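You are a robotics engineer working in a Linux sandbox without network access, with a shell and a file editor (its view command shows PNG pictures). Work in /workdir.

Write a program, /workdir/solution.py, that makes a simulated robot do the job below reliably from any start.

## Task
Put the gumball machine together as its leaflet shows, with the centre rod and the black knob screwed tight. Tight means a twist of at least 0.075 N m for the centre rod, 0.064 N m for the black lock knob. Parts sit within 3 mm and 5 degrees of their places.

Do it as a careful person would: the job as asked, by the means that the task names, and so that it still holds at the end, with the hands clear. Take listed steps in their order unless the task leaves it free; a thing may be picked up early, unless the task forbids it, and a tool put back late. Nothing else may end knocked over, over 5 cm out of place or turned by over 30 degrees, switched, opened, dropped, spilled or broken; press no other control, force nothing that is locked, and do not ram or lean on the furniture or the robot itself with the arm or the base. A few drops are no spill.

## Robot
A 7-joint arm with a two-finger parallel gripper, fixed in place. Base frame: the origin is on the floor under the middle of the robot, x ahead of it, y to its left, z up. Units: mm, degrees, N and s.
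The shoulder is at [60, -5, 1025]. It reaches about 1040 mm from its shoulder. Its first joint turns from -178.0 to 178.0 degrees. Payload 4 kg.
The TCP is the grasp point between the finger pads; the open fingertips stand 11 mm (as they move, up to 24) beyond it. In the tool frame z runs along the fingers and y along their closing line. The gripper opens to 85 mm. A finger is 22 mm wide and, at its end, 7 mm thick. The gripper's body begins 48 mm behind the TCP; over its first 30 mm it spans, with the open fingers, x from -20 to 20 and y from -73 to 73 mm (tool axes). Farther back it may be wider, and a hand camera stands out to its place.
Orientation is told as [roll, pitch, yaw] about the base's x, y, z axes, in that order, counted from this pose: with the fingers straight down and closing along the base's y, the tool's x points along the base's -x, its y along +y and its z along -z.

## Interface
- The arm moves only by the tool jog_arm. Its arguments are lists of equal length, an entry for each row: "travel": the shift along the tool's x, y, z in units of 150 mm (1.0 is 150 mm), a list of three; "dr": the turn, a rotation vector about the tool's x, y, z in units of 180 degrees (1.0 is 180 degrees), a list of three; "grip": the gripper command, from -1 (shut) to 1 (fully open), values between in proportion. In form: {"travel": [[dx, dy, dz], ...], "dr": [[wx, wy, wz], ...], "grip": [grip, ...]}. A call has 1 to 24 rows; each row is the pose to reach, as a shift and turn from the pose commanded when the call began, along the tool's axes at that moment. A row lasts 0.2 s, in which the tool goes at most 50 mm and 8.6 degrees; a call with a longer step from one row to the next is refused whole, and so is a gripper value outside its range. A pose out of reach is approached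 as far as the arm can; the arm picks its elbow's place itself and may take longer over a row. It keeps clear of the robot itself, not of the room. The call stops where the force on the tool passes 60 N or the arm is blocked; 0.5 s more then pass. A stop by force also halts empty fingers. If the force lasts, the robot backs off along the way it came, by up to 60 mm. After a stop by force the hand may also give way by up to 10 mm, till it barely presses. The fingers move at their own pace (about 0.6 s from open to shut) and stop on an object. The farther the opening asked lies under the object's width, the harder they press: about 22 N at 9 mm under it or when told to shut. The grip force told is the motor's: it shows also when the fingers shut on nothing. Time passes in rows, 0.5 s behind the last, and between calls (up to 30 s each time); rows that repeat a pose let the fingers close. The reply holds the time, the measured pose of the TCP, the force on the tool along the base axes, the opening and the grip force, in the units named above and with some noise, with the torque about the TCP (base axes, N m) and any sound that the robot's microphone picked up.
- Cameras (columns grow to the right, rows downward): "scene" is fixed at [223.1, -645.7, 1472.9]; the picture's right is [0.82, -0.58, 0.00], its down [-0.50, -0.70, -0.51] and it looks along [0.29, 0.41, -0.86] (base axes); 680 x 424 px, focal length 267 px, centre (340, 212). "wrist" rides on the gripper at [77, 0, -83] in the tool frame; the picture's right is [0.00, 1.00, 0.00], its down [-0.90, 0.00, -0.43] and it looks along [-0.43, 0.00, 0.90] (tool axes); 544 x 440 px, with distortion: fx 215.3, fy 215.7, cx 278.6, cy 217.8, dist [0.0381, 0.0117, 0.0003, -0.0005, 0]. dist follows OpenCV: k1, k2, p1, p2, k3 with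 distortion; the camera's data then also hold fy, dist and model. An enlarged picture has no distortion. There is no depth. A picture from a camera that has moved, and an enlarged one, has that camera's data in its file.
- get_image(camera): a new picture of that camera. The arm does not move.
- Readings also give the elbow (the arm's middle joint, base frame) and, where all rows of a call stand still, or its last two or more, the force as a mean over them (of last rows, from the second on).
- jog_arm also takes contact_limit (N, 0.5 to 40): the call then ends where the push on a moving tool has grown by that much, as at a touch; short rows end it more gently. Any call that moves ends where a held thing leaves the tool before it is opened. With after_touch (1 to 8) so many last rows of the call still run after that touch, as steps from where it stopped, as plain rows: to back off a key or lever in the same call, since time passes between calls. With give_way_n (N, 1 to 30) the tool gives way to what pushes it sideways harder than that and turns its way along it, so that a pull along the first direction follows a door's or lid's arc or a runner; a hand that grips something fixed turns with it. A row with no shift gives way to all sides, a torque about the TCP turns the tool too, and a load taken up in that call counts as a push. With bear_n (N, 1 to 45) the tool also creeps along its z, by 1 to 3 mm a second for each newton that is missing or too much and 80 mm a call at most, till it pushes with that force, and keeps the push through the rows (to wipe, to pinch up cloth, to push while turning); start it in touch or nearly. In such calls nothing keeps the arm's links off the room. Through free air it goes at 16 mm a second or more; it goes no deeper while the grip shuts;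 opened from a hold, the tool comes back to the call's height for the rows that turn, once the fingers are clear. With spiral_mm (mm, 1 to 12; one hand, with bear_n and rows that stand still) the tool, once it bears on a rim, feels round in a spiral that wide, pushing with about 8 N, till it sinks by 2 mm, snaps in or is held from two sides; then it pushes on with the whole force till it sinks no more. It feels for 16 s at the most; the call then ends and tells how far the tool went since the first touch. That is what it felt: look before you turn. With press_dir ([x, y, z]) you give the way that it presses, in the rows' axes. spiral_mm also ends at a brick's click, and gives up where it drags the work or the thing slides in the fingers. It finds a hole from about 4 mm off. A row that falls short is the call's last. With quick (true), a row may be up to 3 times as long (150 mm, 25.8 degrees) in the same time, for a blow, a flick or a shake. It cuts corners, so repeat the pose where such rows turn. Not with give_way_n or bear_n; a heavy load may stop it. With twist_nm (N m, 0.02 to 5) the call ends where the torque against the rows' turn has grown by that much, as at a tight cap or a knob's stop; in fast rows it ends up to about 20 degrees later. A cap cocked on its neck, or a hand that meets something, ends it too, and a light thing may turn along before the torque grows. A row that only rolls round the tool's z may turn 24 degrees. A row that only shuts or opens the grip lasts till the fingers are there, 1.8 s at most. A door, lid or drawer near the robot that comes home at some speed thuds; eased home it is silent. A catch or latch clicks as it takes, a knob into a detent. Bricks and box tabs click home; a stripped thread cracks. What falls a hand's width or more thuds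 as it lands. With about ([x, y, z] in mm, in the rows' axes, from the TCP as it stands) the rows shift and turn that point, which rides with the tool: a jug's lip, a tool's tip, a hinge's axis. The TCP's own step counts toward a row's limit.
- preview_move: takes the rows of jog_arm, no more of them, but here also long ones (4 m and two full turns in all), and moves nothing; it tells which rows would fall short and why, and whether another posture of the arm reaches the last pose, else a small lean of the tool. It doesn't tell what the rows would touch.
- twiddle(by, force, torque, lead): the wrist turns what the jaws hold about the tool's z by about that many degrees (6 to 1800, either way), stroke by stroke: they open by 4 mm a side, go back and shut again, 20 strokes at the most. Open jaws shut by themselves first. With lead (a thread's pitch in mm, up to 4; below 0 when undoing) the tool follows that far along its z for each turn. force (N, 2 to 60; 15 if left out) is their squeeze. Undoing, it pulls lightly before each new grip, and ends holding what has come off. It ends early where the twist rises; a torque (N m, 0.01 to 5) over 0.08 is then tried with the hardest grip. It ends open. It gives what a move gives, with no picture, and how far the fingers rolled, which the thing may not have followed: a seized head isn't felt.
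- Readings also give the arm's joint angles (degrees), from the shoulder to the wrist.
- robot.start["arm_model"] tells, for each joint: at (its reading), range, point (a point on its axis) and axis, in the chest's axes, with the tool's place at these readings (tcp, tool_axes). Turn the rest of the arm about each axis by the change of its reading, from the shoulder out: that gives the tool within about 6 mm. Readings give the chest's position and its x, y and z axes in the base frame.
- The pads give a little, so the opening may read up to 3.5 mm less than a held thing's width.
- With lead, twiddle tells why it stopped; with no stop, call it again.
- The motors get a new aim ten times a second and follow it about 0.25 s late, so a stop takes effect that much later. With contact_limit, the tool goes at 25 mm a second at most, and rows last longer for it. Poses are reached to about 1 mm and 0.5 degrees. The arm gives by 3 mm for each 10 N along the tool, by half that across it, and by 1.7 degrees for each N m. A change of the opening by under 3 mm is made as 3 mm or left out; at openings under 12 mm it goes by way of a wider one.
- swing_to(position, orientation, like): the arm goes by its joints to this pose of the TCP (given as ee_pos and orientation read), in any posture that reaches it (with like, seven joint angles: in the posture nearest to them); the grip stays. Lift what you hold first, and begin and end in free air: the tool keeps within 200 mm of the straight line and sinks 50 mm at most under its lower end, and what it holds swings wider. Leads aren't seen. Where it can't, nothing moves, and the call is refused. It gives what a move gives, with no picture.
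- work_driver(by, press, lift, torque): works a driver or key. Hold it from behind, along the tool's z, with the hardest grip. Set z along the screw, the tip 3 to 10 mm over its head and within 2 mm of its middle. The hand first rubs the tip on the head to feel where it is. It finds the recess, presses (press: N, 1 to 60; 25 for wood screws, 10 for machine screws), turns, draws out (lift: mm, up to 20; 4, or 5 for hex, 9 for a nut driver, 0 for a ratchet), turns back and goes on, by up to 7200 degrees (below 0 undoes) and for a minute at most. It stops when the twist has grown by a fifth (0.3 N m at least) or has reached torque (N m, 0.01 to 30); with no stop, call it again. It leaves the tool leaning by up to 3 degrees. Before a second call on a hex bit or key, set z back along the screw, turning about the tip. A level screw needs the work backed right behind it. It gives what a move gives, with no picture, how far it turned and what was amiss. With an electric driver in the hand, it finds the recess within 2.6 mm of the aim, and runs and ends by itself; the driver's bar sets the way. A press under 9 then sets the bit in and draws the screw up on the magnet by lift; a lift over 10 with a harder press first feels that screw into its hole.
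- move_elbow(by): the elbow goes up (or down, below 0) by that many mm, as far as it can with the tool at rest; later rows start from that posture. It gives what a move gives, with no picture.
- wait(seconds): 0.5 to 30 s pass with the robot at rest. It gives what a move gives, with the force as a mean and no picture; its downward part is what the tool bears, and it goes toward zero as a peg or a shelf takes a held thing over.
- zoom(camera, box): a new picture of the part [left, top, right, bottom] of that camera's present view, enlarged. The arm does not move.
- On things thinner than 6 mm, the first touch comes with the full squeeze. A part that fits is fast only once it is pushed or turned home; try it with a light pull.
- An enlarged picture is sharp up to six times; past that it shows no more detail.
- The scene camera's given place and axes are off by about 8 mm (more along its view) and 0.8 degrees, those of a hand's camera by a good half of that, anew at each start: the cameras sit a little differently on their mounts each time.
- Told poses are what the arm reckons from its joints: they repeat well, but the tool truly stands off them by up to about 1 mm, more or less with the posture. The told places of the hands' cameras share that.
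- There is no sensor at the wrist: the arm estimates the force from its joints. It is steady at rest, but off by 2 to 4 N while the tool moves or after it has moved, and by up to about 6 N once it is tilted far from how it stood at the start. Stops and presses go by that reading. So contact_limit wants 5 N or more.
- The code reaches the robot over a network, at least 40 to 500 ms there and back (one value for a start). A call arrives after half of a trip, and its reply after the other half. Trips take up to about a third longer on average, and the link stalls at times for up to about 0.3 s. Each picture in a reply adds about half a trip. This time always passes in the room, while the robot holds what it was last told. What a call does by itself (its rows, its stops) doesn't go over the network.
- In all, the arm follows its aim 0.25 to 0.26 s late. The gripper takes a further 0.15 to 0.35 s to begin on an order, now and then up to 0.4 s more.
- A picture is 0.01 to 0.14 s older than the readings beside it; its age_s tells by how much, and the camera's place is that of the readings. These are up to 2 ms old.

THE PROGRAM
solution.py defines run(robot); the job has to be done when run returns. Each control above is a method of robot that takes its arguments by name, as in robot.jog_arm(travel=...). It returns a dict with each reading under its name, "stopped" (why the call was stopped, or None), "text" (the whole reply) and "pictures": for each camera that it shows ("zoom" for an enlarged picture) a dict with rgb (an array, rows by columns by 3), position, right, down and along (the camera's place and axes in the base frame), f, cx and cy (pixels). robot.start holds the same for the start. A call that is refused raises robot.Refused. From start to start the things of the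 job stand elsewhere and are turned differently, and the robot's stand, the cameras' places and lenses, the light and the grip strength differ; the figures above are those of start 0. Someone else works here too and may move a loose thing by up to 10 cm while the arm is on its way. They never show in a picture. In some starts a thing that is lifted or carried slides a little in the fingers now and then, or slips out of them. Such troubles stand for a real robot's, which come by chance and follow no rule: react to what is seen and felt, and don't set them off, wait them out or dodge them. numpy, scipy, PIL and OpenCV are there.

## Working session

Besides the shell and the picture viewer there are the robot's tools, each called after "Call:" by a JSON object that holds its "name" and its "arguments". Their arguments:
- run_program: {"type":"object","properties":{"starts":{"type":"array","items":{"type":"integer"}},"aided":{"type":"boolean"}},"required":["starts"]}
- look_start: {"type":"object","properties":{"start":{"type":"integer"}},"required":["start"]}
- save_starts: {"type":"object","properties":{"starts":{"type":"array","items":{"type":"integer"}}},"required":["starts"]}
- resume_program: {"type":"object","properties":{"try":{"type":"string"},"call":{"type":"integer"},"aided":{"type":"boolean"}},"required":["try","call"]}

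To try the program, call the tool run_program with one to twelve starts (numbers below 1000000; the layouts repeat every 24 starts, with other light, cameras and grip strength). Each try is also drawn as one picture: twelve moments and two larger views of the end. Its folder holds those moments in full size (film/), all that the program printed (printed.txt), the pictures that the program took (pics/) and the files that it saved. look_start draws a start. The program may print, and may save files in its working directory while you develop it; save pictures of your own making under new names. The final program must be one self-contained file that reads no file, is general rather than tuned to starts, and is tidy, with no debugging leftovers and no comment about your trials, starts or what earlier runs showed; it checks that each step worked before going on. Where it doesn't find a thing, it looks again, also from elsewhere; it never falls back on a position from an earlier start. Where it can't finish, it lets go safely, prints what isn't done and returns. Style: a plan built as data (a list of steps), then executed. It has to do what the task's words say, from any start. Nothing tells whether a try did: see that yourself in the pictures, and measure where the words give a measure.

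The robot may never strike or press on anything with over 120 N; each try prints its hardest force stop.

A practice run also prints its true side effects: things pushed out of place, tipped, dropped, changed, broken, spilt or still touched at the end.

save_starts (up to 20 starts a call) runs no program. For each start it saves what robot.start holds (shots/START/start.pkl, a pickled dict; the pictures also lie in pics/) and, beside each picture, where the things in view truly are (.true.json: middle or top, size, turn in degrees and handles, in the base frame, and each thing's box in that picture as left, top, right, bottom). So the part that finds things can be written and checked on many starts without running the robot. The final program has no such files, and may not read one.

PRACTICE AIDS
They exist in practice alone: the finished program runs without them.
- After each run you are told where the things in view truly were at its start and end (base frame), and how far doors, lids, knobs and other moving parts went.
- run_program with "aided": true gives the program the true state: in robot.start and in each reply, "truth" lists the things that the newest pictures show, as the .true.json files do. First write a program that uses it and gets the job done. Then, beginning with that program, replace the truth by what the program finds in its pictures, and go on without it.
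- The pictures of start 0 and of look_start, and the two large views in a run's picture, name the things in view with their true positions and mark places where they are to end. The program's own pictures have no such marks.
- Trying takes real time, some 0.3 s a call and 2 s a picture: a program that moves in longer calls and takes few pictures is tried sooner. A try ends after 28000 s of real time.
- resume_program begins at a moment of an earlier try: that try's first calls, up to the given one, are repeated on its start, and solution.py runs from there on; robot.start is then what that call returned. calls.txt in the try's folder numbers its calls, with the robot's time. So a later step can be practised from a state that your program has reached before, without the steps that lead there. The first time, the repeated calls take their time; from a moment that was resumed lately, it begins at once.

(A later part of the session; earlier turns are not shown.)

Call:
{"name": "run_program", "arguments": {"starts": [32,41,42,28,33,39,40,43]}}

```text
start 32: the program ran to its end; ended at 1057 s after 453 calls; force stops 0; side effects: none; picture: runs/032_start32/film.png
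truly, at the start (base frame, mm): red machine body middle [432.0, -576.0, 804.0], turned -118.0 degrees; gumball chute middle [284.0, -459.0, 757.0], turned -64.0 degrees; coin mechanism middle [266.0, -615.0, 767.0], turned -135.0 degrees; red hopper middle [517.0, -283.0, 756.0], turned -137.0 degrees; white dosing wheel middle [282.0, -792.0, 755.0], turned 115.0 degrees; silver brush plate middle [146.0, -660.0, 751.0], turned -135.0 degrees; clear globe middle [651.0, -393.0, 796.0], turned -95.0 degrees; red globe lid middle [338.0, -687.0, 757.0], turned -135.0 degrees; centre rod middle [518.0, -452.0, 812.0], turned -137.0 degrees; black lock knob middle [452.0, -383.0, 753.0], turned -137.0 degrees; grey parts tray middle [237.0, -682.0, 748.0], turned -135.0 degrees
truly, at the end (base frame, mm): red machine body middle [403.0, -525.0, 804.0], turned -121.0 degrees; gumball chute middle [352.0, -494.0, 769.0], turned -121.0 degrees; coin mechanism middle [352.0, -494.0, 810.0], turned -121.0 degrees; red hopper middle [406.0, -526.0, 847.0], turned -152.0 degrees; white dosing wheel middle [406.0, -526.0, 850.0], turned 119.0 degrees; silver brush plate middle [406.0, -526.0, 856.0], turned -122.0 degrees; clear globe middle [406.0, -526.0, 903.0], turned -127.0 degrees; red globe lid middle [406.0, -526.0, 962.0], turned -121.0 degrees; centre rod middle [406.0, -526.0, 923.0], turned -153.0 degrees; black lock knob middle [406.0, -526.0, 986.0], turned -125.0 degrees
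[44] shove 2.2 [-30.  50.   0.] -118.4 0.0
[83] STOP jog_arm stopped in row 5: the held thing left the tool; the commande F [-0.2, -1.6, -1.8] J [-82  40 -11  95 -18  42  88]
Setback: the arm stopped on its way (stopped in row 5: the held thing left the tool; the commanded pose is now the measured one).
[104] aside chute [ 352.3 -412.3  740. ] False lean 18.0 w 34 tilts 29.2 42.0 cost 2.3
[279] STOP jog_arm stopped in row 7: the held thing left the tool; the commande F [0.0, -0.1, -1.1] J [-79  62  11  49 -10  70  12]
Setback: the arm stopped on its way (stopped in row 7: the held thing left the tool; the commanded pose is now the measured one).
The machine is put together.
FINISHED
real 1852 cpu 176 MB 206

start 41: the program ran to its end; ended at 905 s after 374 calls; force stops 0; side effects: none; picture: runs/032_start41/film.png
truly, at the start (base frame, mm): red machine body middle [346.0, -546.0, 804.0], turned -50.0 degrees; gumball chute middle [182.0, -406.0, 757.0], turned -83.0 degrees; coin mechanism middle [172.0, -560.0, 766.0], turned 90.0 degrees; red hopper middle [431.0, -273.0, 756.0], turned -135.0 degrees; white dosing wheel middle [157.0, -761.0, 755.0], turned 94.0 degrees; silver brush plate middle [67.0, -632.0, 751.0], turned -140.0 degrees; clear globe middle [536.0, -379.0, 796.0], turned -135.0 degrees; red globe lid middle [239.0, -634.0, 758.0], turned -13.0 degrees; centre rod middle [435.0, -441.0, 812.0], turned -135.0 degrees; black lock knob middle [368.0, -395.0, 753.0], turned -22.0 degrees; grey parts tray middle [155.0, -662.0, 748.0], turned -140.0 degrees
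truly, at the end (base frame, mm): red machine body middle [346.0, -546.0, 804.0], turned -50.0 degrees; gumball chute middle [300.0, -585.0, 769.0], turned -50.0 degrees; coin mechanism middle [301.0, -585.0, 810.0], turned -50.0 degrees; red hopper middle [349.0, -544.0, 847.0], turned -160.0 degrees; white dosing wheel middle [348.0, -544.0, 850.0], turned 70.0 degrees; silver brush plate middle [348.0, -544.0, 856.0], turned -50.0 degrees; clear globe middle [349.0, -544.0, 903.0], turned -159.0 degrees; red globe lid middle [349.0, -544.0, 962.0], turned 5.0 degrees; black lock knob middle [349.0, -544.0, 986.0], turned -131.0 degrees; grey parts tray middle [464.0, -363.0, 749.0], turned -135.0 degrees
truly, parts that move: drawer lock key turns from 0 (shut) to 90 (open) degrees: 0 at the start, 0 to 0 on the way, 0 at the end
Setback: the lid is not where it was.
The machine is put together.
FINISHED
real 1626 cpu 55 MB 205

start 42: the program ran to its end; ended at 864 s after 355 calls; force stops 0; side effects: none; picture: runs/032_start42/film.png
truly, at the start (base frame, mm): red machine body middle [247.0, -531.0, 804.0], turned -56.0 degrees; gumball chute middle [98.0, -587.0, 761.0], turned -135.0 degrees; coin mechanism middle [158.0, -647.0, 767.0], turned -135.0 degrees; red hopper middle [378.0, -338.0, 756.0], turned 68.0 degrees; white dosing wheel middle [128.0, -787.0, 755.0], turned -135.0 degrees; silver brush plate middle [38.0, -692.0, 751.0], turned -135.0 degrees; clear globe middle [534.0, -424.0, 796.0], turned -104.0 degrees; red globe lid middle [241.0, -720.0, 757.0], turned -7.0 degrees; centre rod middle [407.0, -491.0, 812.0], turned -135.0 degrees; black lock knob middle [450.0, -559.0, 753.0], turned -22.0 degrees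; grey parts tray middle [435.0, -414.0, 749.0], turned -135.0 degrees
truly, at the end (base frame, mm): red machine body middle [247.0, -531.0, 804.0], turned -56.0 degrees; gumball chute middle [198.0, -564.0, 769.0], turned -56.0 degrees; coin mechanism middle [198.0, -564.0, 810.0], turned -56.0 degrees; red hopper middle [249.0, -529.0, 847.0], turned 41.0 degrees; white dosing wheel middle [250.0, -530.0, 850.0], turned -176.0 degrees; silver brush plate middle [250.0, -529.0, 856.0], turned -56.0 degrees; clear globe middle [249.0, -528.0, 903.0], turned -130.0 degrees; red globe lid middle [250.0, -529.0, 962.0], turned -3.0 degrees; black lock knob middle [250.0, -529.0, 986.0], turned 43.0 degrees; grey parts tray middle [435.0, -414.0, 749.0], turned -135.0 degrees
The machine is put together.
FINISHED
real 1566 cpu 48 MB 216

start 28: the program ran to its end; ended at 908 s after 383 calls; force stops 0; side effects: none; picture: runs/032_start28/film.png
truly, at the start (base frame, mm): red machine body middle [452.0, -517.0, 804.0], turned -143.0 degrees; gumball chute middle [250.0, -519.0, 761.0], turned -134.0 degrees; coin mechanism middle [355.0, -415.0, 762.0], turned 109.0 degrees; red hopper middle [550.0, -242.0, 756.0], turned 38.0 degrees; white dosing wheel middle [282.0, -718.0, 755.0], turned -134.0 degrees; silver brush plate middle [192.0, -624.0, 751.0], turned -134.0 degrees; clear globe middle [687.0, -361.0, 796.0], turned -40.0 degrees; red globe lid middle [384.0, -649.0, 757.0], turned -134.0 degrees; centre rod middle [548.0, -421.0, 812.0], turned -135.0 degrees; black lock knob middle [416.0, -313.0, 753.0], turned 118.0 degrees
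truly, at the end (base frame, mm): red machine body middle [452.0, -517.0, 804.0], turned -143.0 degrees; gumball chute middle [417.0, -469.0, 769.0], turned -143.0 degrees; coin mechanism middle [417.0, -469.0, 810.0], turned -143.0 degrees; red hopper middle [455.0, -519.0, 847.0], turned 15.0 degrees; white dosing wheel middle [455.0, -519.0, 850.0], turned -143.0 degrees; silver brush plate middle [454.0, -519.0, 856.0], turned -143.0 degrees; clear globe middle [455.0, -518.0, 903.0], turned -63.0 degrees; red globe lid middle [454.0, -519.0, 962.0], turned -127.0 degrees; centre rod middle [454.0, -519.0, 923.0], turned -144.0 degrees; black lock knob middle [454.0, -519.0, 986.0], turned 93.0 degrees
[331] aside knob [ 495.8 -379.6  744.2] False lean 0.0 w 28.5 tilts 0.7 0.0 cost 3.6
The machine is put together.
FINISHED
real 1663 cpu 78 MB 207

start 33: the program ran to its end; ended at 2597 s after 919 calls; force stops 1, the hardest at 60 N; side effects: none; picture: runs/032_start33/film.png
truly, at the start (base frame, mm): red machine body middle [396.0, -467.0, 804.0], turned -135.0 degrees; gumball chute middle [324.0, -367.0, 757.0], turned 114.0 degrees; coin mechanism middle [441.0, -568.0, 762.0], turned -90.0 degrees; red hopper middle [510.0, -208.0, 756.0], turned -139.0 degrees; white dosing wheel middle [256.0, -707.0, 755.0], turned -136.0 degrees; silver brush plate middle [168.0, -610.0, 751.0], turned -136.0 degrees; clear globe middle [609.0, -321.0, 796.0], turned -139.0 degrees; red globe lid middle [323.0, -603.0, 757.0], turned 103.0 degrees; centre rod middle [505.0, -376.0, 812.0], turned -139.0 degrees; black lock knob middle [530.0, -418.0, 753.0], turned 179.0 degrees; grey parts tray middle [538.0, -300.0, 749.0], turned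 -139.0 degrees; grey parts tray middle [258.0, -635.0, 748.0], turned -136.0 degrees
truly, at the end (base frame, mm): red machine body middle [423.0, -437.0, 804.0], turned 53.0 degrees; gumball chute middle [471.0, -473.0, 769.0], turned 53.0 degrees; coin mechanism middle [471.0, -473.0, 810.0], turned 53.0 degrees; red hopper middle [421.0, -436.0, 847.0], turned 21.0 degrees; white dosing wheel middle [421.0, -436.0, 850.0], turned 59.0 degrees; silver brush plate middle [421.0, -437.0, 856.0], turned 57.0 degrees; clear globe middle [636.0, -291.0, 796.0], turned -135.0 degrees; red globe lid middle [317.0, -607.0, 757.0], turned 102.0 degrees; centre rod middle [421.0, -435.0, 930.0], turned -140.0 degrees; black lock knob middle [564.0, -393.0, 753.0], turned -177.0 degrees
[52] aside chute [ 481.7 -318.8  744.3] False lean 0.0 w 5 tilts 7.1 0.0 cost 3.7
[117] aside coin mechanism [ 478.8 -327.9  744.3] False lean 0.0 w 5 tilts 16.2 15.0 cost 5.5
Setback: the hopper is not where it was.
Setback: the centre rod is not in the fingers as it was.
[348] STOP jog_arm stopped in row 5: the held thing left the tool; the commande F [-2.3, -0.4, -2.1] J [-50  22   7  85  -3  62   3]
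[355] STOP jog_arm stopped in row 4: the force on the tool passed its limit at  F [-2.1, 2.4, 1.0] J [-40  29   8  97  -4  41  -4]
Setback: the centre rod was not found.
Setback: the centre rod was not found.
Setback: the centre rod was not found.
Not done: fit the centre rod; fit the globe; fit the lid; fit the knob.
FINISHED
real 4380 cpu 1457 MB 318

start 39: the program ran to its end; ended at 906 s after 351 calls; force stops 0; side effects: none; picture: runs/032_start39/film.png
truly, at the start (base frame, mm): red machine body middle [473.0, -470.0, 804.0], turned -133.0 degrees; gumball chute middle [370.0, -390.0, 757.0], turned -90.0 degrees; coin mechanism middle [294.0, -448.0, 766.0], turned -178.0 degrees; red hopper middle [579.0, -208.0, 756.0], turned -136.0 degrees; white dosing wheel middle [365.0, -713.0, 755.0], turned 14.0 degrees; silver brush plate middle [240.0, -593.0, 751.0], turned -134.0 degrees; clear globe middle [684.0, -315.0, 796.0], turned -136.0 degrees; red globe lid middle [405.0, -581.0, 757.0], turned 21.0 degrees; centre rod middle [583.0, -376.0, 812.0], turned -136.0 degrees; black lock knob middle [618.0, -418.0, 753.0], turned 44.0 degrees
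truly, at the end (base frame, mm): red machine body middle [473.0, -470.0, 804.0], turned -133.0 degrees; gumball chute middle [429.0, -430.0, 769.0], turned -133.0 degrees; coin mechanism middle [429.0, -430.0, 810.0], turned -133.0 degrees; red hopper middle [476.0, -473.0, 847.0], turned -163.0 degrees; white dosing wheel middle [475.0, -473.0, 850.0], turned -12.0 degrees; silver brush plate middle [475.0, -473.0, 856.0], turned -133.0 degrees; clear globe middle [475.0, -473.0, 903.0], turned -152.0 degrees; red globe lid middle [475.0, -472.0, 962.0], turned 39.0 degrees; centre rod middle [475.0, -472.0, 923.0], turned -148.0 degrees; black lock knob middle [475.0, -472.0, 986.0], turned -55.0 degrees
The machine is put together.
FINISHED
real 1621 cpu 48 MB 206

start 40: the program ran to its end; ended at 190 s after 121 calls; force stops 0; side effects: none; picture: runs/032_start40/film.png
truly, at the start (base frame, mm): red machine body middle [402.0, -530.0, 804.0], turned -141.0 degrees; gumball chute middle [348.0, -690.0, 761.0], turned 35.0 degrees; coin mechanism middle [299.0, -427.0, 762.0], turned -113.0 degrees; red hopper middle [473.0, -247.0, 756.0], turned -135.0 degrees; white dosing wheel middle [221.0, -761.0, 755.0], turned 119.0 degrees; silver brush plate middle [89.0, -628.0, 751.0], turned -165.0 degrees; clear globe middle [580.0, -353.0, 796.0], turned -135.0 degrees; red globe lid middle [292.0, -631.0, 757.0], turned 134.0 degrees; centre rod middle [479.0, -415.0, 812.0], turned -135.0 degrees; black lock knob middle [541.0, -478.0, 753.0], turned 31.0 degrees; grey parts tray middle [508.0, -337.0, 749.0], turned -135.0 degrees
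truly, at the end (base frame, mm): red machine body middle [402.0, -530.0, 804.0], turned -141.0 degrees; gumball chute middle [437.0, -363.0, 761.0], turned -1.0 degrees; coin mechanism middle [299.0, -427.0, 762.0], turned -113.0 degrees; red hopper middle [473.0, -247.0, 756.0], turned -135.0 degrees; white dosing wheel middle [221.0, -761.0, 755.0], turned 119.0 degrees; silver brush plate middle [89.0, -628.0, 751.0], turned -165.0 degrees; clear globe middle [580.0, -353.0, 796.0], turned -135.0 degrees; red globe lid middle [292.0, -631.0, 757.0], turned 134.0 degrees; centre rod middle [479.0, -415.0, 812.0], turned -135.0 degrees; black lock knob middle [541.0, -478.0, 753.0], turned 31.0 degrees; grey parts tray middle [508.0, -337.0, 749.0], turned -135.0 degrees
False lean 0.0 w 5 tilts 15.5 14.6 cost 4.4
Setback: no free way was found.
[99] aside chute [ 447.9 -369.4  744.2] False lean 0.0 w 5 tilts 15.5 14.6 cost 4.4
Setback: no free way was found.
[100] aside chute [ 447.9 -369.4  744.2] False lean 0.0 w 5 tilts 15.5 14.6 cost 4.4
Setback: no free way was found.
[101] aside chute [ 447.9 -369.4  744.2] False lean 0.0 w 5 tilts 15.5 14.6 cost 4.4
Setback: no free way was found.
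[102] aside chute [ 447.9 -369.4  744.2] False lean 0.0 w 5 tilts 15.5 14.6 cost 4.4
Setback: no free way was found.
[103] aside chute [ 447.9 -369.4  744.2] False lean 0.0 w 5 tilts 15.5 14.6 cost 4.4
Setback: no free way was found.
[104] aside chute [ 447.9 -369.4  744.2] False lean 0.0 w 5 tilts 15.5 14.6 cost 4.4
Setback: no free way was found.
[105] aside chute [ 447.9 -369.4  744.2] False lean 0.0 w 5 tilts 15.5 14.6 cost 4.4
Setback: no free way was found.
[105] aside chute [ 447.9 -369.4  744.2] False lean 0.0 w 5 tilts 15.5 14.6 cost 4.4
Setback: no free way was found.
[106] aside chute [ 447.9 -369.4  744.2] False lean 0.0 w 5 tilts 15.5 14.6 cost 4.4
Setback: no free way was found.
[107] aside chute [ 447.9 -369.4  744.2] False lean 0.0 w 5 tilts 15.5 14.6 cost 4.4
Setback: no free way was found.
[108] aside chute [ 447.9 -369.4  744.2] False lean 0.0 w 5 tilts 15.5 14.6 cost 4.4
Setback: no free way was found.
[109] aside chute [ 447.9 -369.4  744.2] False lean 0.0 w 5 tilts 15.5 14.6 cost 4.4
Setback: no free way was found.
[110] aside chute [ 447.9 -369.4  744.2] False lean 0.0 w 5 tilts 15.5 14.6 cost 4.4
Setback: no free way was found.
[111] aside chute [ 447.9 -369.4  744.2] False lean 0.0 w 5 tilts 15.5 14.6 cost 4.4
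Setback: no free way was found.
[112] aside chute [ 447.9 -369.4  744.2] False lean 0.0 w 5 tilts 15.5 14.6 cost 4.4
Setback: no free way was found.
[113] aside chute [ 447.9 -369.4  744.2] False lean 0.0 w 5 tilts 15.5 14.6 cost 4.4
Setback: no free way was found.
[114] aside chute [ 447.9 -369.4  744.2] False lean 0.0 w 5 tilts 15.5 14.6 cost 4.4
Setback: no free way was found.
[115] aside chute [ 447.9 -369.4  744.2] False lean 0.0 w 5 tilts 15.5 14.6 cost 4.4
Setback: no free way was found.
[116] aside chute [ 447.9 -369.4  744.2] False lean 0.0 w 5 tilts 15.5 14.6 cost 4.4
Setback: no free way was found.
Not done: fit the chute; fit the coin mechanism; fit the hopper; fit the dosing wheel; fit the brush plate; fit the centre rod; fit the globe; fit the lid; fit the knob.
FINISHED
real 275 cpu 36 MB 203

start 43: the program ran to its end; ended at 1108 s after 465 calls; force stops 0; side effects: none; picture: runs/032_start43/film.png
truly, at the start (base frame, mm): red machine body middle [441.0, -501.0, 804.0], turned -132.0 degrees; gumball chute middle [318.0, -427.0, 757.0], turned 69.0 degrees; coin mechanism middle [254.0, -502.0, 767.0], turned 114.0 degrees; red hopper middle [548.0, -237.0, 756.0], turned -138.0 degrees; white dosing wheel middle [305.0, -759.0, 755.0], turned -62.0 degrees; silver brush plate middle [182.0, -624.0, 751.0], turned -135.0 degrees; clear globe middle [656.0, -378.0, 796.0], turned 123.0 degrees; red globe lid middle [373.0, -652.0, 757.0], turned -135.0 degrees; centre rod middle [545.0, -406.0, 812.0], turned -138.0 degrees; black lock knob middle [587.0, -461.0, 753.0], turned -173.0 degrees; drawer lock key middle [-275.0, -520.0, 828.0], turned to 0.0 degrees (shut 0.0, open 90.0); coin middle [-319.0, -552.0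, 821.0], turned -148.0 degrees; coin middle [-300.0, -608.0, 821.0], turned -9.0 degrees; coin middle [-326.0, -564.0, 823.0], turned 153.0 degrees; coin middle [-354.0, -537.0, 823.0], turned -45.0 degrees
truly, at the end (base frame, mm): red machine body middle [441.0, -501.0, 804.0], turned -132.0 degrees; gumball chute middle [397.0, -461.0, 769.0], turned -132.0 degrees; coin mechanism middle [396.0, -461.0, 810.0], turned -132.0 degrees; red hopper middle [443.0, -503.0, 847.0], turned -165.0 degrees; white dosing wheel middle [443.0, -502.0, 850.0], turned -12.0 degrees; silver brush plate middle [443.0, -503.0, 856.0], turned -133.0 degrees; clear globe middle [443.0, -503.0, 903.0], turned 96.0 degrees; red globe lid middle [443.0, -502.0, 962.0], turned -131.0 degrees; black lock knob middle [443.0, -503.0, 986.0], turned 171.0 degrees
truly, parts that move: drawer lock key turns from 0 (shut) to 90 (open) degrees: 0 at the start, 0 to 0 on the way, 0 at the end
[59] STOP jog_arm stopped in row 7: the held thing left the tool; the commande F [-0.4, 0.9, -0.5] J [ -30   60   48   74  -28   75 -126]
Setback: the arm stopped on its way (stopped in row 7: the held thing left the tool; the commanded pose is now the measured one).
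[80] aside chute [ 378.5 -363.1  740. ] False lean 18.0 w 34 tilts 24.2 50.0 cost 3.6
Setback: the fingers did not get hold of the coin mechanism.
[172] aside coin mechanism [ 379.8 -375.   740.4] False lean 0.0 w 5 tilts 11.6 0.0 cost 1.6
The machine is put together.
FINISHED
real 1986 cpu 152 MB 207
```

```bash
cd /workdir; cat dev/L; dev/L 032_start40 | cut -c1-200 | head -70
```

```text
#!/bin/sh
# L RUN [from to]: the run's log
grep -v "REACH.*row 1.\]\|move_elbow\|touch jog\|state\|^  \|Trace\|<run" /workdir/runs/$1/log.txt | awk -F'[][]' -v a=${2:-0} -v b=${3:-9999} '$2>=a && $2<=b' | cut -c1-${4:-130}; echo ---
[2] swing_to [-58  19  -1  69   0  92   0]
[4] body body sup 0.59 seen 1.00 d [0. 0. 0.] rot [0. 0. 0.]
[19] calibrated 0.6 [68.5 61.9 67.  58.4 55.  57.8]
[41] sight centr sup 0.37 seen 1.00 d [-0.1 -0.5 -0.3] rot [ 0.1 -0.4  0. ]
[45] sight globe sup 0.26 seen 1.00 d [-0.6 -0.1  1.5] rot [-0.5  0.1 -0. ]
[45] workability 0.8
[45] == chute
[49] sight chute sup 0.54 seen 1.00 d [ 0.3  0.3 -0.2] rot [ 0.9  0.4 -0.4]
[53] sight chute sup 0.57 seen 1.00 d [ 0.4  0.  -0. ] rot [-0.3 -0.3  0.2]
[53] aside chute [ 437.8 -345.9  743.9] False lean 0.0 w 60 tilts 15.5 20.0 cost 1.9
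[56] sight chute sup 0.71 seen 1.00 d [-0.2  0.4  0. ] rot [-0.1  0.1 -0.6]
[62] closed -0.1 off [-0.1  0.6  0.9] False
[64] held chute sup 0.54 seen 0.89 d [1.  0.2 0.6] rot [ 0.  -0.2  0.2]
[67] held chute sup 0.52 seen 0.90 d [-0.2  0.2 -1.4] rot [-0.1  0.3 -0.1]
[79] sight chute sup 0.49 seen 1.00 d [ 0.5 -2.1 -1.3] rot [ 4.7 -0.7  0.2]
[83] sight chute sup 0.49 seen 1.00 d [-0.   0.1  0.2] rot [-0.  -0.  -0.2]
[83] aside chute [ 447.9 -369.4  744.2] False lean 0.0 w 5 tilts 16.1 15.0 cost 7.0
[86] sight chute sup 0.69 seen 0.91 d [-1.4  0.3  0. ] rot [-0.2  0.6 -0.2]
[92] closed -0.9 off [ 0.1 -0.   0.8] False
[94] held chute sup 0.51 seen 0.67 d [0.3 0.1 1.5] rot [-0.5 -0.4 -0.2]
[94] SETBACK no free way was found
[95] == chute
[95] aside chute [ 447.9 -369.4  744.2] False lean 0.0 w 5 tilts 15.5 14.6 cost 4.4
[95] SETBACK no free way was found
[96] == chute
[96] aside chute [ 447.9 -369.4  744.2] False lean 0.0 w 5 tilts 15.5 14.6 cost 4.4
[96] SETBACK no free way was found
[97] == chute
[97] aside chute [ 447.9 -369.4  744.2] False lean 0.0 w 5 tilts 15.5 14.6 cost 4.4
[97] SETBACK no free way was found
[98] == chute
[98] aside chute [ 447.9 -369.4  744.2] False lean 0.0 w 5 tilts 15.5 14.6 cost 4.4
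[98] SETBACK no free way was found
[99] == chute
[99] aside chute [ 447.9 -369.4  744.2] False lean 0.0 w 5 tilts 15.5 14.6 cost 4.4
[99] SETBACK no free way was found
[100] == chute
[100] aside chute [ 447.9 -369.4  744.2] False lean 0.0 w 5 tilts 15.5 14.6 cost 4.4
[100] SETBACK no free way was found
[101] == chute
[101] aside chute [ 447.9 -369.4  744.2] False lean 0.0 w 5 tilts 15.5 14.6 cost 4.4
[101] SETBACK no free way was found
[102] == chute
[102] aside chute [ 447.9 -369.4  744.2] False lean 0.0 w 5 tilts 15.5 14.6 cost 4.4
[102] SETBACK no free way was found
[103] == chute
[103] aside chute [ 447.9 -369.4  744.2] False lean 0.0 w 5 tilts 15.5 14.6 cost 4.4
[103] SETBACK no free way was found
[104] == chute
[104] aside chute [ 447.9 -369.4  744.2] False lean 0.0 w 5 tilts 15.5 14.6 cost 4.4
[104] SETBACK no free way was found
[105] == chute
[105] aside chute [ 447.9 -369.4  744.2] False lean 0.0 w 5 tilts 15.5 14.6 cost 4.4
[105] SETBACK no free way was found
[105] aside chute [ 447.9 -369.4  744.2] False lean 0.0 w 5 tilts 15.5 14.6 cost 4.4
[105] SETBACK no free way was found
[106] aside chute [ 447.9 -369.4  744.2] False lean 0.0 w 5 tilts 15.5 14.6 cost 4.4
[106] SETBACK no free way was found
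[107] aside chute [ 447.9 -369.4  744.2] False lean 0.0 w 5 tilts 15.5 14.6 cost 4.4
[107] SETBACK no free way was found
[108] aside chute [ 447.9 -369.4  744.2] False lean 0.0 w 5 tilts 15.5 14.6 cost 4.4
[108] SETBACK no free way was found
[109] aside chute [ 447.9 -369.4  744.2] False lean 0.0 w 5 tilts 15.5 14.6 cost 4.4
[109] SETBACK no free way was found
[110] aside chute [ 447.9 -369.4  744.2] False lean 0.0 w 5 tilts 15.5 14.6 cost 4.4
[110] SETBACK no free way was found
[111] aside chute [ 447.9 -369.4  744.2] False lean 0.0 w 5 tilts 15.5 14.6 cost 4.4
[111] SETBACK no free way was found
[112] aside chute [ 447.9 -369.4  744.2] False lean 0.0 w 5 tilts 15.5 14.6 cost 4.4
[112] SETBACK no free way was found
```

```bash
cd /workdir; dev/L 032_start33 300 420 | cut -c1-220 | head -70
```

```text
[302] closed 0.0 off [0.9 0.  0.2] False
[304] held centr sup 0.50 seen 0.74 d [-0.1  1.1 -2. ] rot [-0.7  0.1  0. ]
[306] mark body sup 0.76 seen 1.00 d [-0.  -0.4  0. ] rot [ 0.  0. -0.]
[308] held centr sup 0.43 seen 0.81 d [-1.1  1.6 -2.9] rot [-0.7 -0.4  4.2]
[314] down to 3.2 force [-2.1 -0.4 -1.1]
[315] held centr sup 0.45 seen 0.77 d [-0.3  0.5 -0.9] rot [-0.8  0.1  0. ]
[317] held centr sup 0.45 seen 0.78 d [ 0.7 -1.  -0.1] rot [ 0.1 -0.2  0. ]
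[325] down to 8.5 force [ 2.6 -1.6 -7.4]
[326] held centr sup 0.50 seen 0.85 d [-0.1  0.2 -3. ] rot [-0.9 -0.8  1.5]
[328] held centr sup 0.51 seen 0.86 d [-0.  -0.1 -0.3] rot [-0.9 -0.8  0. ]
[334] down to 7.5 force [ -0.5  -3.  -14.9]
[335] held centr sup 0.47 seen 0.85 d [ 0.3 -0.6  0.1] rot [-0.4 -0.6 -0. ]
[337] held centr sup 0.46 seen 0.86 d [-0.2  0.5 -0.9] rot [-0.3 -0.2 -0. ]
[343] down to 7.4 force [ -2.3  -4.4 -16.7]
[344] held centr sup 0.47 seen 0.85 d [ 0.5 -1.1  0.9] rot [-0.3 -0.5  0. ]
[346] held centr sup 0.34 seen 0.54 d [ 2.7 -5.7 -3.7] rot [-5.8 -2.1  1.1]
[346] SETBACK the centre rod is not in the fingers as it was
[347] == centre rod
[348] STOP jog_arm stopped in row 5: the held thing left the tool; the commande F [-2.3, -0.4, -2.1] J [-50  22   7  85  -3  62   
[355] STOP jog_arm stopped in row 4: the force on the tool passed its limit at  F [-2.1, 2.4, 1.0] J [-40  29   8  97  -4  41  -4]
[361] fallen centr sup 0.15 seen 1.00 d [-62.6 -18.3  73.1] rot [-146.6 -100.6   -1.1]
[367] fallen centr sup 0.21 seen 1.00 d [-30.3  36.5   6.7] rot [-91.4 -30.5  37.5]
[373] fallen centr sup 0.18 seen 1.00 d [75.4 69.9 15.3] rot [98.5 36.7 23.6]
[379] fallen centr sup 0.20 seen 1.00 d [-83.4 -14.   23.6] rot [110.  -41.1 -45.9]
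[385] fallen centr sup 0.19 seen 1.00 d [-0.2 30.7 17.5] rot [ -40.5  102.6 -102.4]
[391] fallen centr sup 0.18 seen 1.00 d [ 38.  113.9  54.3] rot [41.3 -2.6  3.7]
---
```

```bash
cd /workdir; dev/L 032_start33 270 360 200; cat dev/show.py; rm -f tmp/a.png; python3 dev/show.py 032_start33 304-346 4
```

```text
[270] closed -0.3 off [ 0.6 -0.2  0.3] False
[272] held brush sup 0.55 seen 0.73 d [ 0.8 -0.2  0.9] rot [-0.4 -0.5 -0.1]
[274] mark body sup 0.69 seen 1.00 d [ 0.1 -0.4  0. ] rot [ 0.  0. -0.]
[276] held brush sup 0.55 seen 0.73 d [ 0. -0.  0.] rot [-0.1  0.   0.1]
[284] down to 0.8 force [-2.5 -1.8  3.6]
[285] held brush sup 0.56 seen 0.73 d [0.  0.  0.1] rot [0.2 0.1 0. ]
[291] sight brush sup 0.66 seen 1.00 d [-0.7  0.4 -0.5] rot [-0.4  0.2 -0.1]
[291] rests [0.9 0.4 0.4] 0.3 -0.0
[291] == centre rod
[295] sight centr sup 0.48 seen 1.00 d [ 0.1 -0.   0.8] rot [ 0.1  0.  -0. ]
[295] grasp 0.0 roll -4.8 tilt 0.0
[298] sight centr sup 0.59 seen 1.00 d [ 0.1 -0.1 -0. ] rot [ 0.2 -0.  -0. ]
[302] closed 0.0 off [0.9 0.  0.2] False
[304] held centr sup 0.50 seen 0.74 d [-0.1  1.1 -2. ] rot [-0.7  0.1  0. ]
[306] mark body sup 0.76 seen 1.00 d [-0.  -0.4  0. ] rot [ 0.  0. -0.]
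[308] held centr sup 0.43 seen 0.81 d [-1.1  1.6 -2.9] rot [-0.7 -0.4  4.2]
[314] down to 3.2 force [-2.1 -0.4 -1.1]
[315] held centr sup 0.45 seen 0.77 d [-0.3  0.5 -0.9] rot [-0.8  0.1  0. ]
[317] held centr sup 0.45 seen 0.78 d [ 0.7 -1.  -0.1] rot [ 0.1 -0.2  0. ]
[325] down to 8.5 force [ 2.6 -1.6 -7.4]
[326] held centr sup 0.50 seen 0.85 d [-0.1  0.2 -3. ] rot [-0.9 -0.8  1.5]
[328] held centr sup 0.51 seen 0.86 d [-0.  -0.1 -0.3] rot [-0.9 -0.8  0. ]
[334] down to 7.5 force [ -0.5  -3.  -14.9]
[335] held centr sup 0.47 seen 0.85 d [ 0.3 -0.6  0.1] rot [-0.4 -0.6 -0. ]
[337] held centr sup 0.46 seen 0.86 d [-0.2  0.5 -0.9] rot [-0.3 -0.2 -0. ]
[343] down to 7.4 force [ -2.3  -4.4 -16.7]
[344] held centr sup 0.47 seen 0.85 d [ 0.5 -1.1  0.9] rot [-0.3 -0.5  0. ]
[346] held centr sup 0.34 seen 0.54 d [ 2.7 -5.7 -3.7] rot [-5.8 -2.1  1.1]
[346] SETBACK the centre rod is not in the fingers as it was
[347] == centre rod
[348] STOP jog_arm stopped in row 5: the held thing left the tool; the commande F [-2.3, -0.4, -2.1] J [-50  22   7  85  -3  62   3]
[355] STOP jog_arm stopped in row 4: the force on the tool passed its limit at  F [-2.1, 2.4, 1.0] J [-40  29   8  97  -4  41  -4]
---
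exec(open('/workdir/dev/ld.py').read())
def loadlog(run):
    L=pickle.load(open(f'/workdir/runs/{run}/log.pkl','rb'))['log']
    for e in L:
        K=e['lens']; e['view']=View(dict(rgb=e['rgb'] if 'rgb' in e else cv2.imdecode(e['png'],1),f=K[0,0],fy=K[1,1],cx=K[0,2]+.5,cy=K[1,2]+.5),e['camera'],e['tool'],e['opening'])
        e['blinds']=[(SHAPES[k],p,m) for k,p,m in e['blinds']]
    return L
if __name__=='__main__' and len(sys.argv)>2:
    L=loadlog(sys.argv[1]); a=[int(x) for x in sys.argv[2].replace('-',',').split(',')]
    sel=[e for e in L if (a[0]<=e['call']<=a[1] if '-' in sys.argv[2] else e['call'] in a)]
    save([overlay(e['view'],[(SHAPES[e['name']] if e['name'] in SHAPES else machine_shape(e['name']),e['pose'])],text=f"{e['call']} {e['kind']} {e['name']}",blinds=e['blinds']) for e in sel],'tmp/a.png',int(sys.argv[3]) if len(sys.argv)>3 else 3)
```

View /workdir/tmp/a.png

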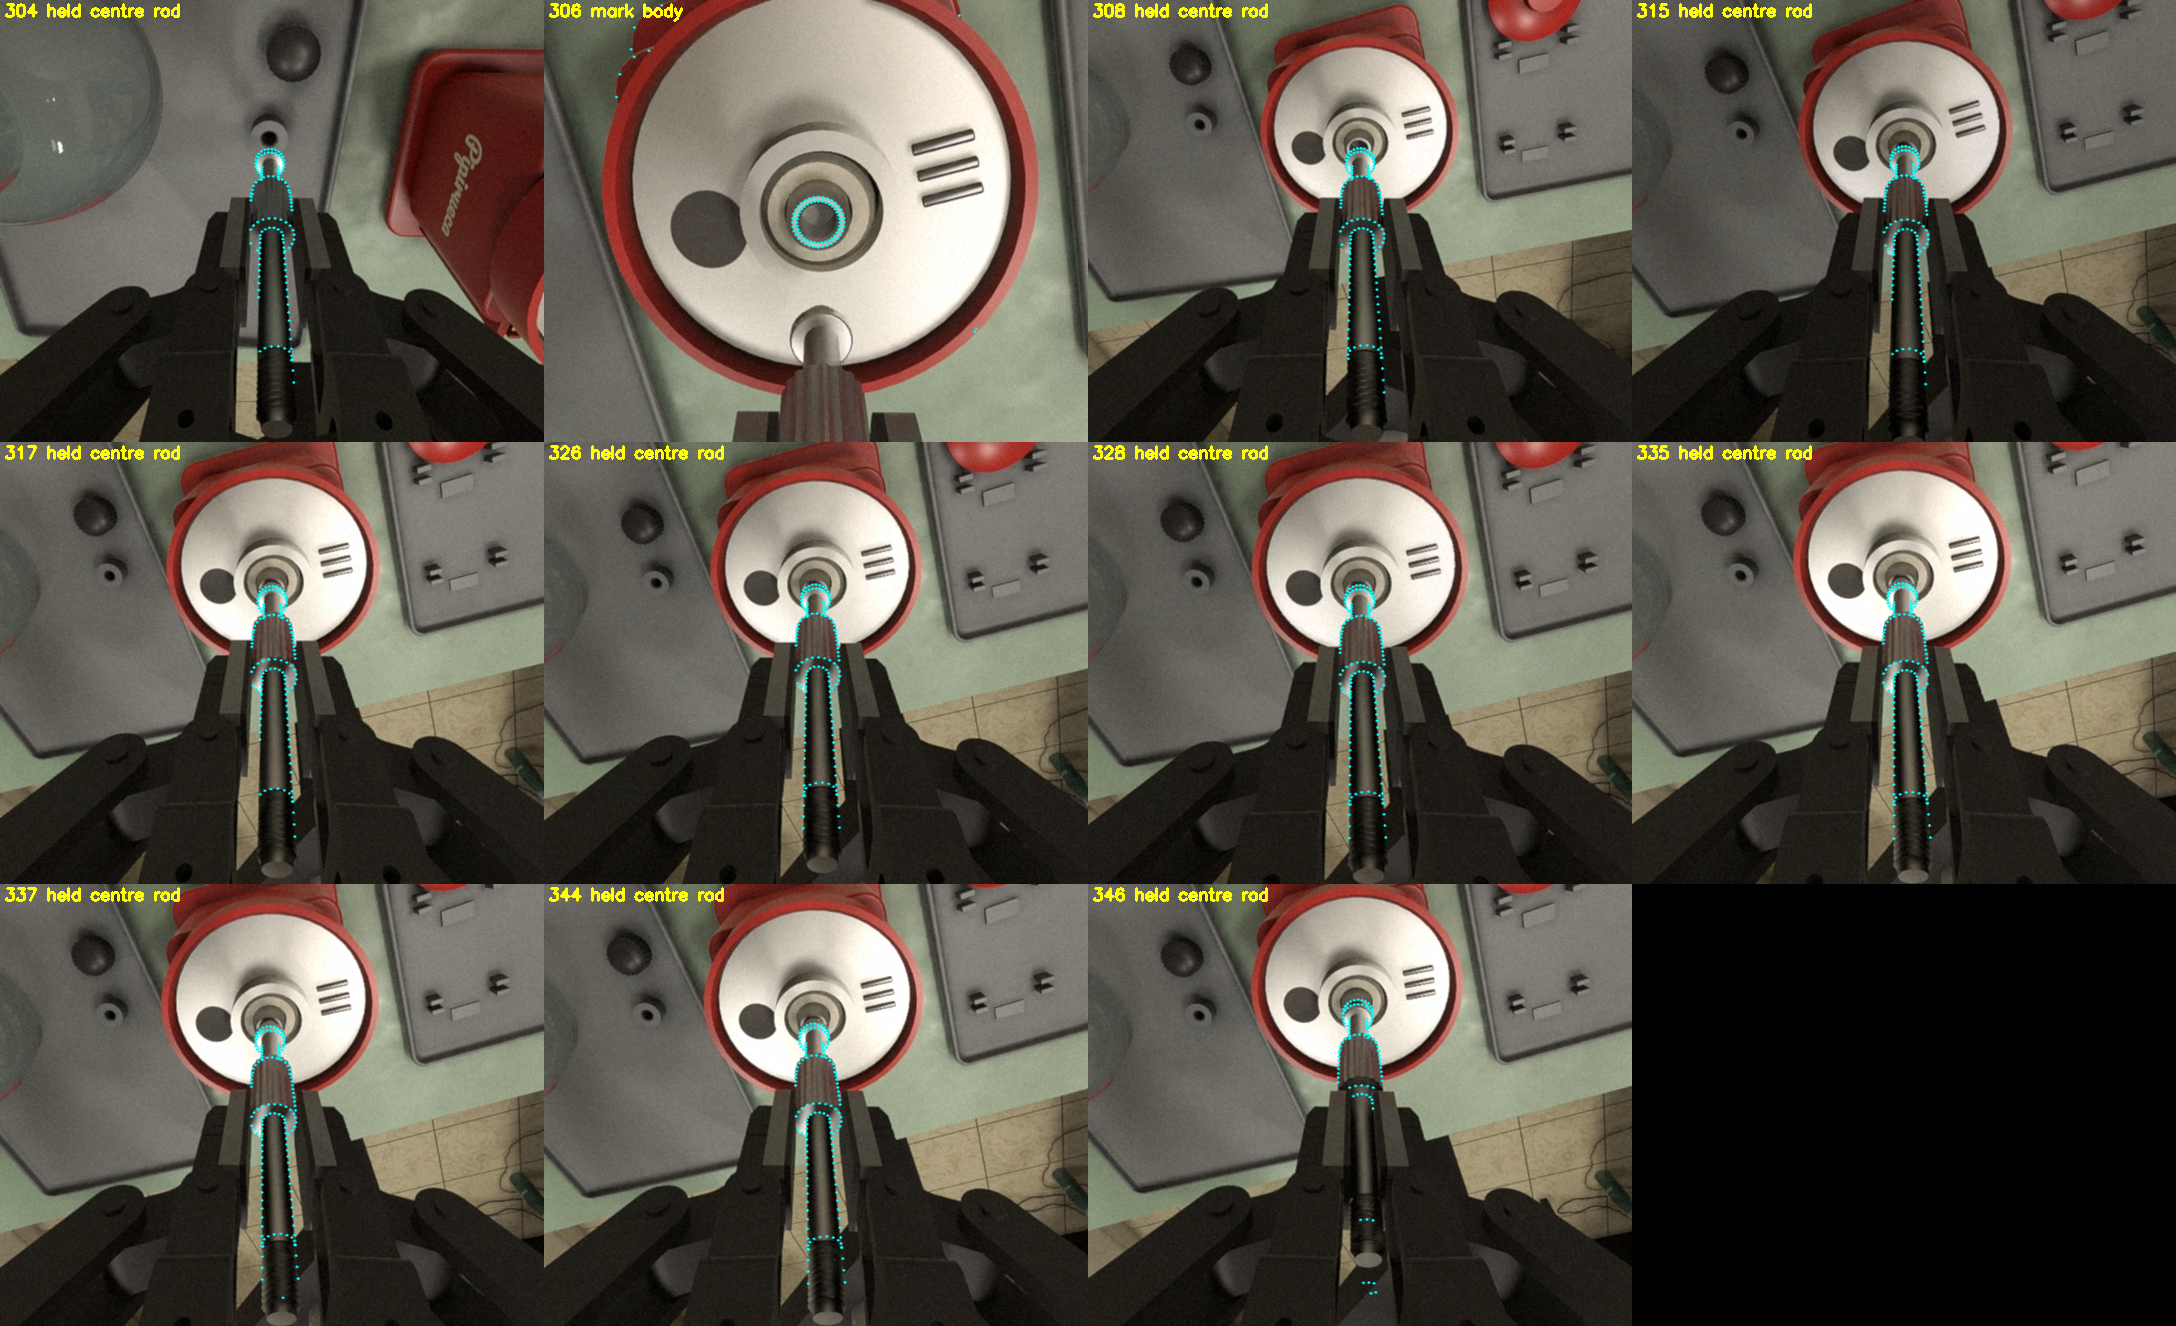

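```bash
cd /workdir; for r in runs/02[5-7]_* runs/032_*; do echo "== $r $(awk '/== centre rod/{f=1} /== globe/{f=0} f' $r/log.txt | grep -E 'held|down to' | head -6 | sed -e 's/held centr sup//; s/seen ....//; s/force.*//' | tr -s ' ' | tr '\n' '|' | cut -c1-260)"; done
```

```text
== runs/025_start1 [272] 0.48 d [-0.4 -0.4 -0.6] rot [-0.1 -0.5 -0. ]|[276] 0.43 d [-0.3 0.3 -0.5] rot [ 0.1 -0.4 -0. ]|[282] down to 6.6 |[283] 0.48 d [-0.2 0.2 -0.3] rot [-0.3 -0.4 -0. ]|
== runs/025_start3 [296] 0.64 d [-0.3 0.6 -1.3] rot [-0. -0.6 0. ]|[300] 0.50 d [ 0.1 -0.1 0.2] rot [ 0.1 0.1 -0. ]|[306] down to 6.6 |[307] 0.57 d [-0.2 0.2 -0.4] rot [-0.2 -0.2 -0. ]|
== runs/025_start4 [221] 0.61 d [ 0.4 0.2 -1.1] rot [-1. 0.8 0. ]|[225] 0.57 d [ 0.1 -0.2 0.4] rot [ 0.3 0. -0. ]|[231] down to 6.7 |[232] 0.59 d [-0.1 0.3 -0.4] rot [ 0.2 -0. 0. ]|
== runs/025_start5 [235] 0.58 d [-1.1 0.9 -2.4] rot [-0.3 -0.5 -0. ]|[239] 0.43 d [-0.1 0.1 -0. ] rot [ 0.1 -0. 0. ]|[245] down to 5.6 |[246] 0.31 d [-0. 0. -0.1] rot [-0.3 -0.3 -0. ]|[246] 0.31 d [-0. 0. -0.1] rot [-0.3 -0.3 -0. ]|[252] 0.44 d [ 0.2 -0.3 0.5] rot [-0.2 -0.2 0. 
== runs/025_start8 [246] 0.58 d [-0.9 0.9 -1.8] rot [-0.4 -0.2 0. ]|[250] 0.32 d [ 0. -0.1 0.3] rot [0.3 0.1 0. ]|[250] 0.32 d [ 0. -0.1 0.3] rot [0.3 0.1 0. ]|[255] 0.32 d [ 0.1 -0.2 0.4] rot [ 0.3 0.1 -0. ]|[255] 0.32 d [ 0.1 -0.2 0.4] rot [ 0.3 0.1 -0. ]|[260] 0.32 d [ 0.1 -0
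== runs/026_start10 
== runs/026_start11 [241] 0.52 d [-1. 1.1 -2.4] rot [-0.6 -0.5 0. ]|[245] 0.45 d [-0.1 0. -0.1] rot [-0. -0.1 -0. ]|[251] down to 5.2 |[252] 0.47 d [ 0.1 -0.3 0.7] rot [-0.5 -0.1 0. ]|
== runs/026_start12 
== runs/026_start6 [277] 0.59 d [-0.2 0.8 -0.8] rot [-0.8 0.7 -0. ]|[281] 0.48 d [-0. -0. 0.1] rot [ 0.1 -0. 0. ]|[287] down to 5.8 |[288] 0.53 d [-0.1 0.2 -0.2] rot [-0.2 -0.1 0. ]|
== runs/026_start7 [270] 0.60 d [-0.6 1.6 -2.5] rot [-0.6 -0.3 0. ]|[274] 0.48 d [-0.1 0.2 -0.1] rot [-0.1 0. -0. ]|[280] down to 5.3 |[281] 0.50 d [-0. 0. 0.1] rot [-0.6 -0.2 -0. ]|
== runs/026_start9 [284] 0.60 d [ 0.3 0.6 -1.2] rot [-0.6 0.1 0. ]|[288] 0.50 d [ 0. -0.1 0.4] rot [ 0.3 0.2 -0. ]|[294] down to 6.5 |[295] 0.55 d [-0.1 0.2 -0.3] rot [-0.3 0.2 0. ]|
== runs/027_start10 [244] 0.59 d [-0.7 0.6 -1.7] rot [-0.2 -0.5 -0. ]|[248] 0.51 d [-0. -0. 0.2] rot [ 0.2 0.1 -0. ]|[254] down to 5.9 |[255] 0.57 d [-0.1 0.1 -0.2] rot [-0.2 -0.1 0. ]|
== runs/027_start12 [274] 0.60 d [-0.4 0.7 -1.3] rot [ 0.2 -0.5 -0. ]|[278] 0.56 d [ 0.3 -0.5 0.9] rot [0.5 0.3 0. ]|[284] down to 6.6 |[285] 0.58 d [-0.2 0.3 -0.6] rot [-0.1 0.1 0. ]|
== runs/027_start13 [259] 0.59 d [-0.7 1.1 -1.6] rot [-0.8 0.2 0. ]|[263] 0.52 d [-0.2 0.3 -0.5] rot [-0.2 -0.2 -0. ]|[269] down to 5.0 |[270] 0.54 d [ 0.2 -0.3 0.7] rot [ 0.1 -0.5 -0. ]|
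== runs/027_start14 [418] 0.53 d [0.6 0.3 0.9] rot [-0.7 0.4 -0. ]|[422] 0.39 d [-0.3 0.8 -0.8] rot [-0.1 0.1 -0. ]|[428] down to 5.7 |[429] 0.40 d [-0. -0.2 0.5] rot [-0.3 -0.3 -0. ]|
== runs/027_start15 
== runs/027_start4 
== runs/032_start28 [238] 0.60 d [-1.1 0.5 -1.7] rot [-0.5 -0.2 -0. ]|[242] 0.52 d [-0.1 0.2 -0.2] rot [-0.1 -0. 0. ]|[248] down to 5.3 |[249] 0.56 d [ 0.1 -0.2 0.2] rot [-0.2 -0.5 -0. ]|
== runs/032_start32 [334] 0.51 d [-0.3 0.1 -0.9] rot [-0.2 0.1 0. ]|[338] 0.45 d [ 0. -0. 0.1] rot [0.1 0. 0. ]|[344] down to 6.7 |[345] 0.46 d [-0. 0.1 -0.1] rot [ 0. -0.3 -0. ]|
== runs/032_start33 [304] 0.50 d [-0.1 1.1 -2. ] rot [-0.7 0.1 0. ]|[308] 0.43 d [-1.1 1.6 -2.9] rot [-0.7 -0.4 4.2]|[314] down to 3.2 |[315] 0.45 d [-0.3 0.5 -0.9] rot [-0.8 0.1 0. ]|[317] 0.45 d [ 0.7 -1. -0.1] rot [ 0.1 -0.2 0. ]|[325] down to 8.5 |
== runs/032_start39 [230] 0.60 d [-0.4 1. -1.3] rot [-0.9 0.5 -0. ]|[234] 0.51 d [-0.1 0.1 -0.1] rot [ 0. -0.1 -0. ]|[240] down to 5.7 |[241] 0.53 d [ 0.1 -0. 0.1] rot [-0.1 -0.2 -0. ]|
== runs/032_start40 
== runs/032_start41 [236] 0.56 d [-0. 0.6 -1.1] rot [-0.5 0.2 0. ]|[240] 0.44 d [-0. -0.1 0.1] rot [-0. 0. 0.]|[246] down to 5.8 |[247] 0.48 d [-0.1 0.2 -0.1] rot [-0.5 -0.1 0. ]|
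== runs/032_start42 [234] 0.58 d [-0.8 0.4 -1.3] rot [ 0. -0.7 -0. ]|[238] 0.48 d [ 0.1 -0.3 0.5] rot [0.3 0.1 0. ]|[244] down to 6.3 |[245] 0.46 d [-0. 0.3 -0.3] rot [ 0. -0.2 0. ]|
== runs/032_start43 [344] 0.57 d [-1. 0.3 -1.6] rot [ 0.3 -0.6 -0. ]|[348] 0.48 d [ 0. -0.2 0.1] rot [-0.1 0.2 0. ]|[354] down to 6.1 |[355] 0.52 d [-0.2 0.3 -0.3] rot [-0.5 -0.3 0. ]|
```

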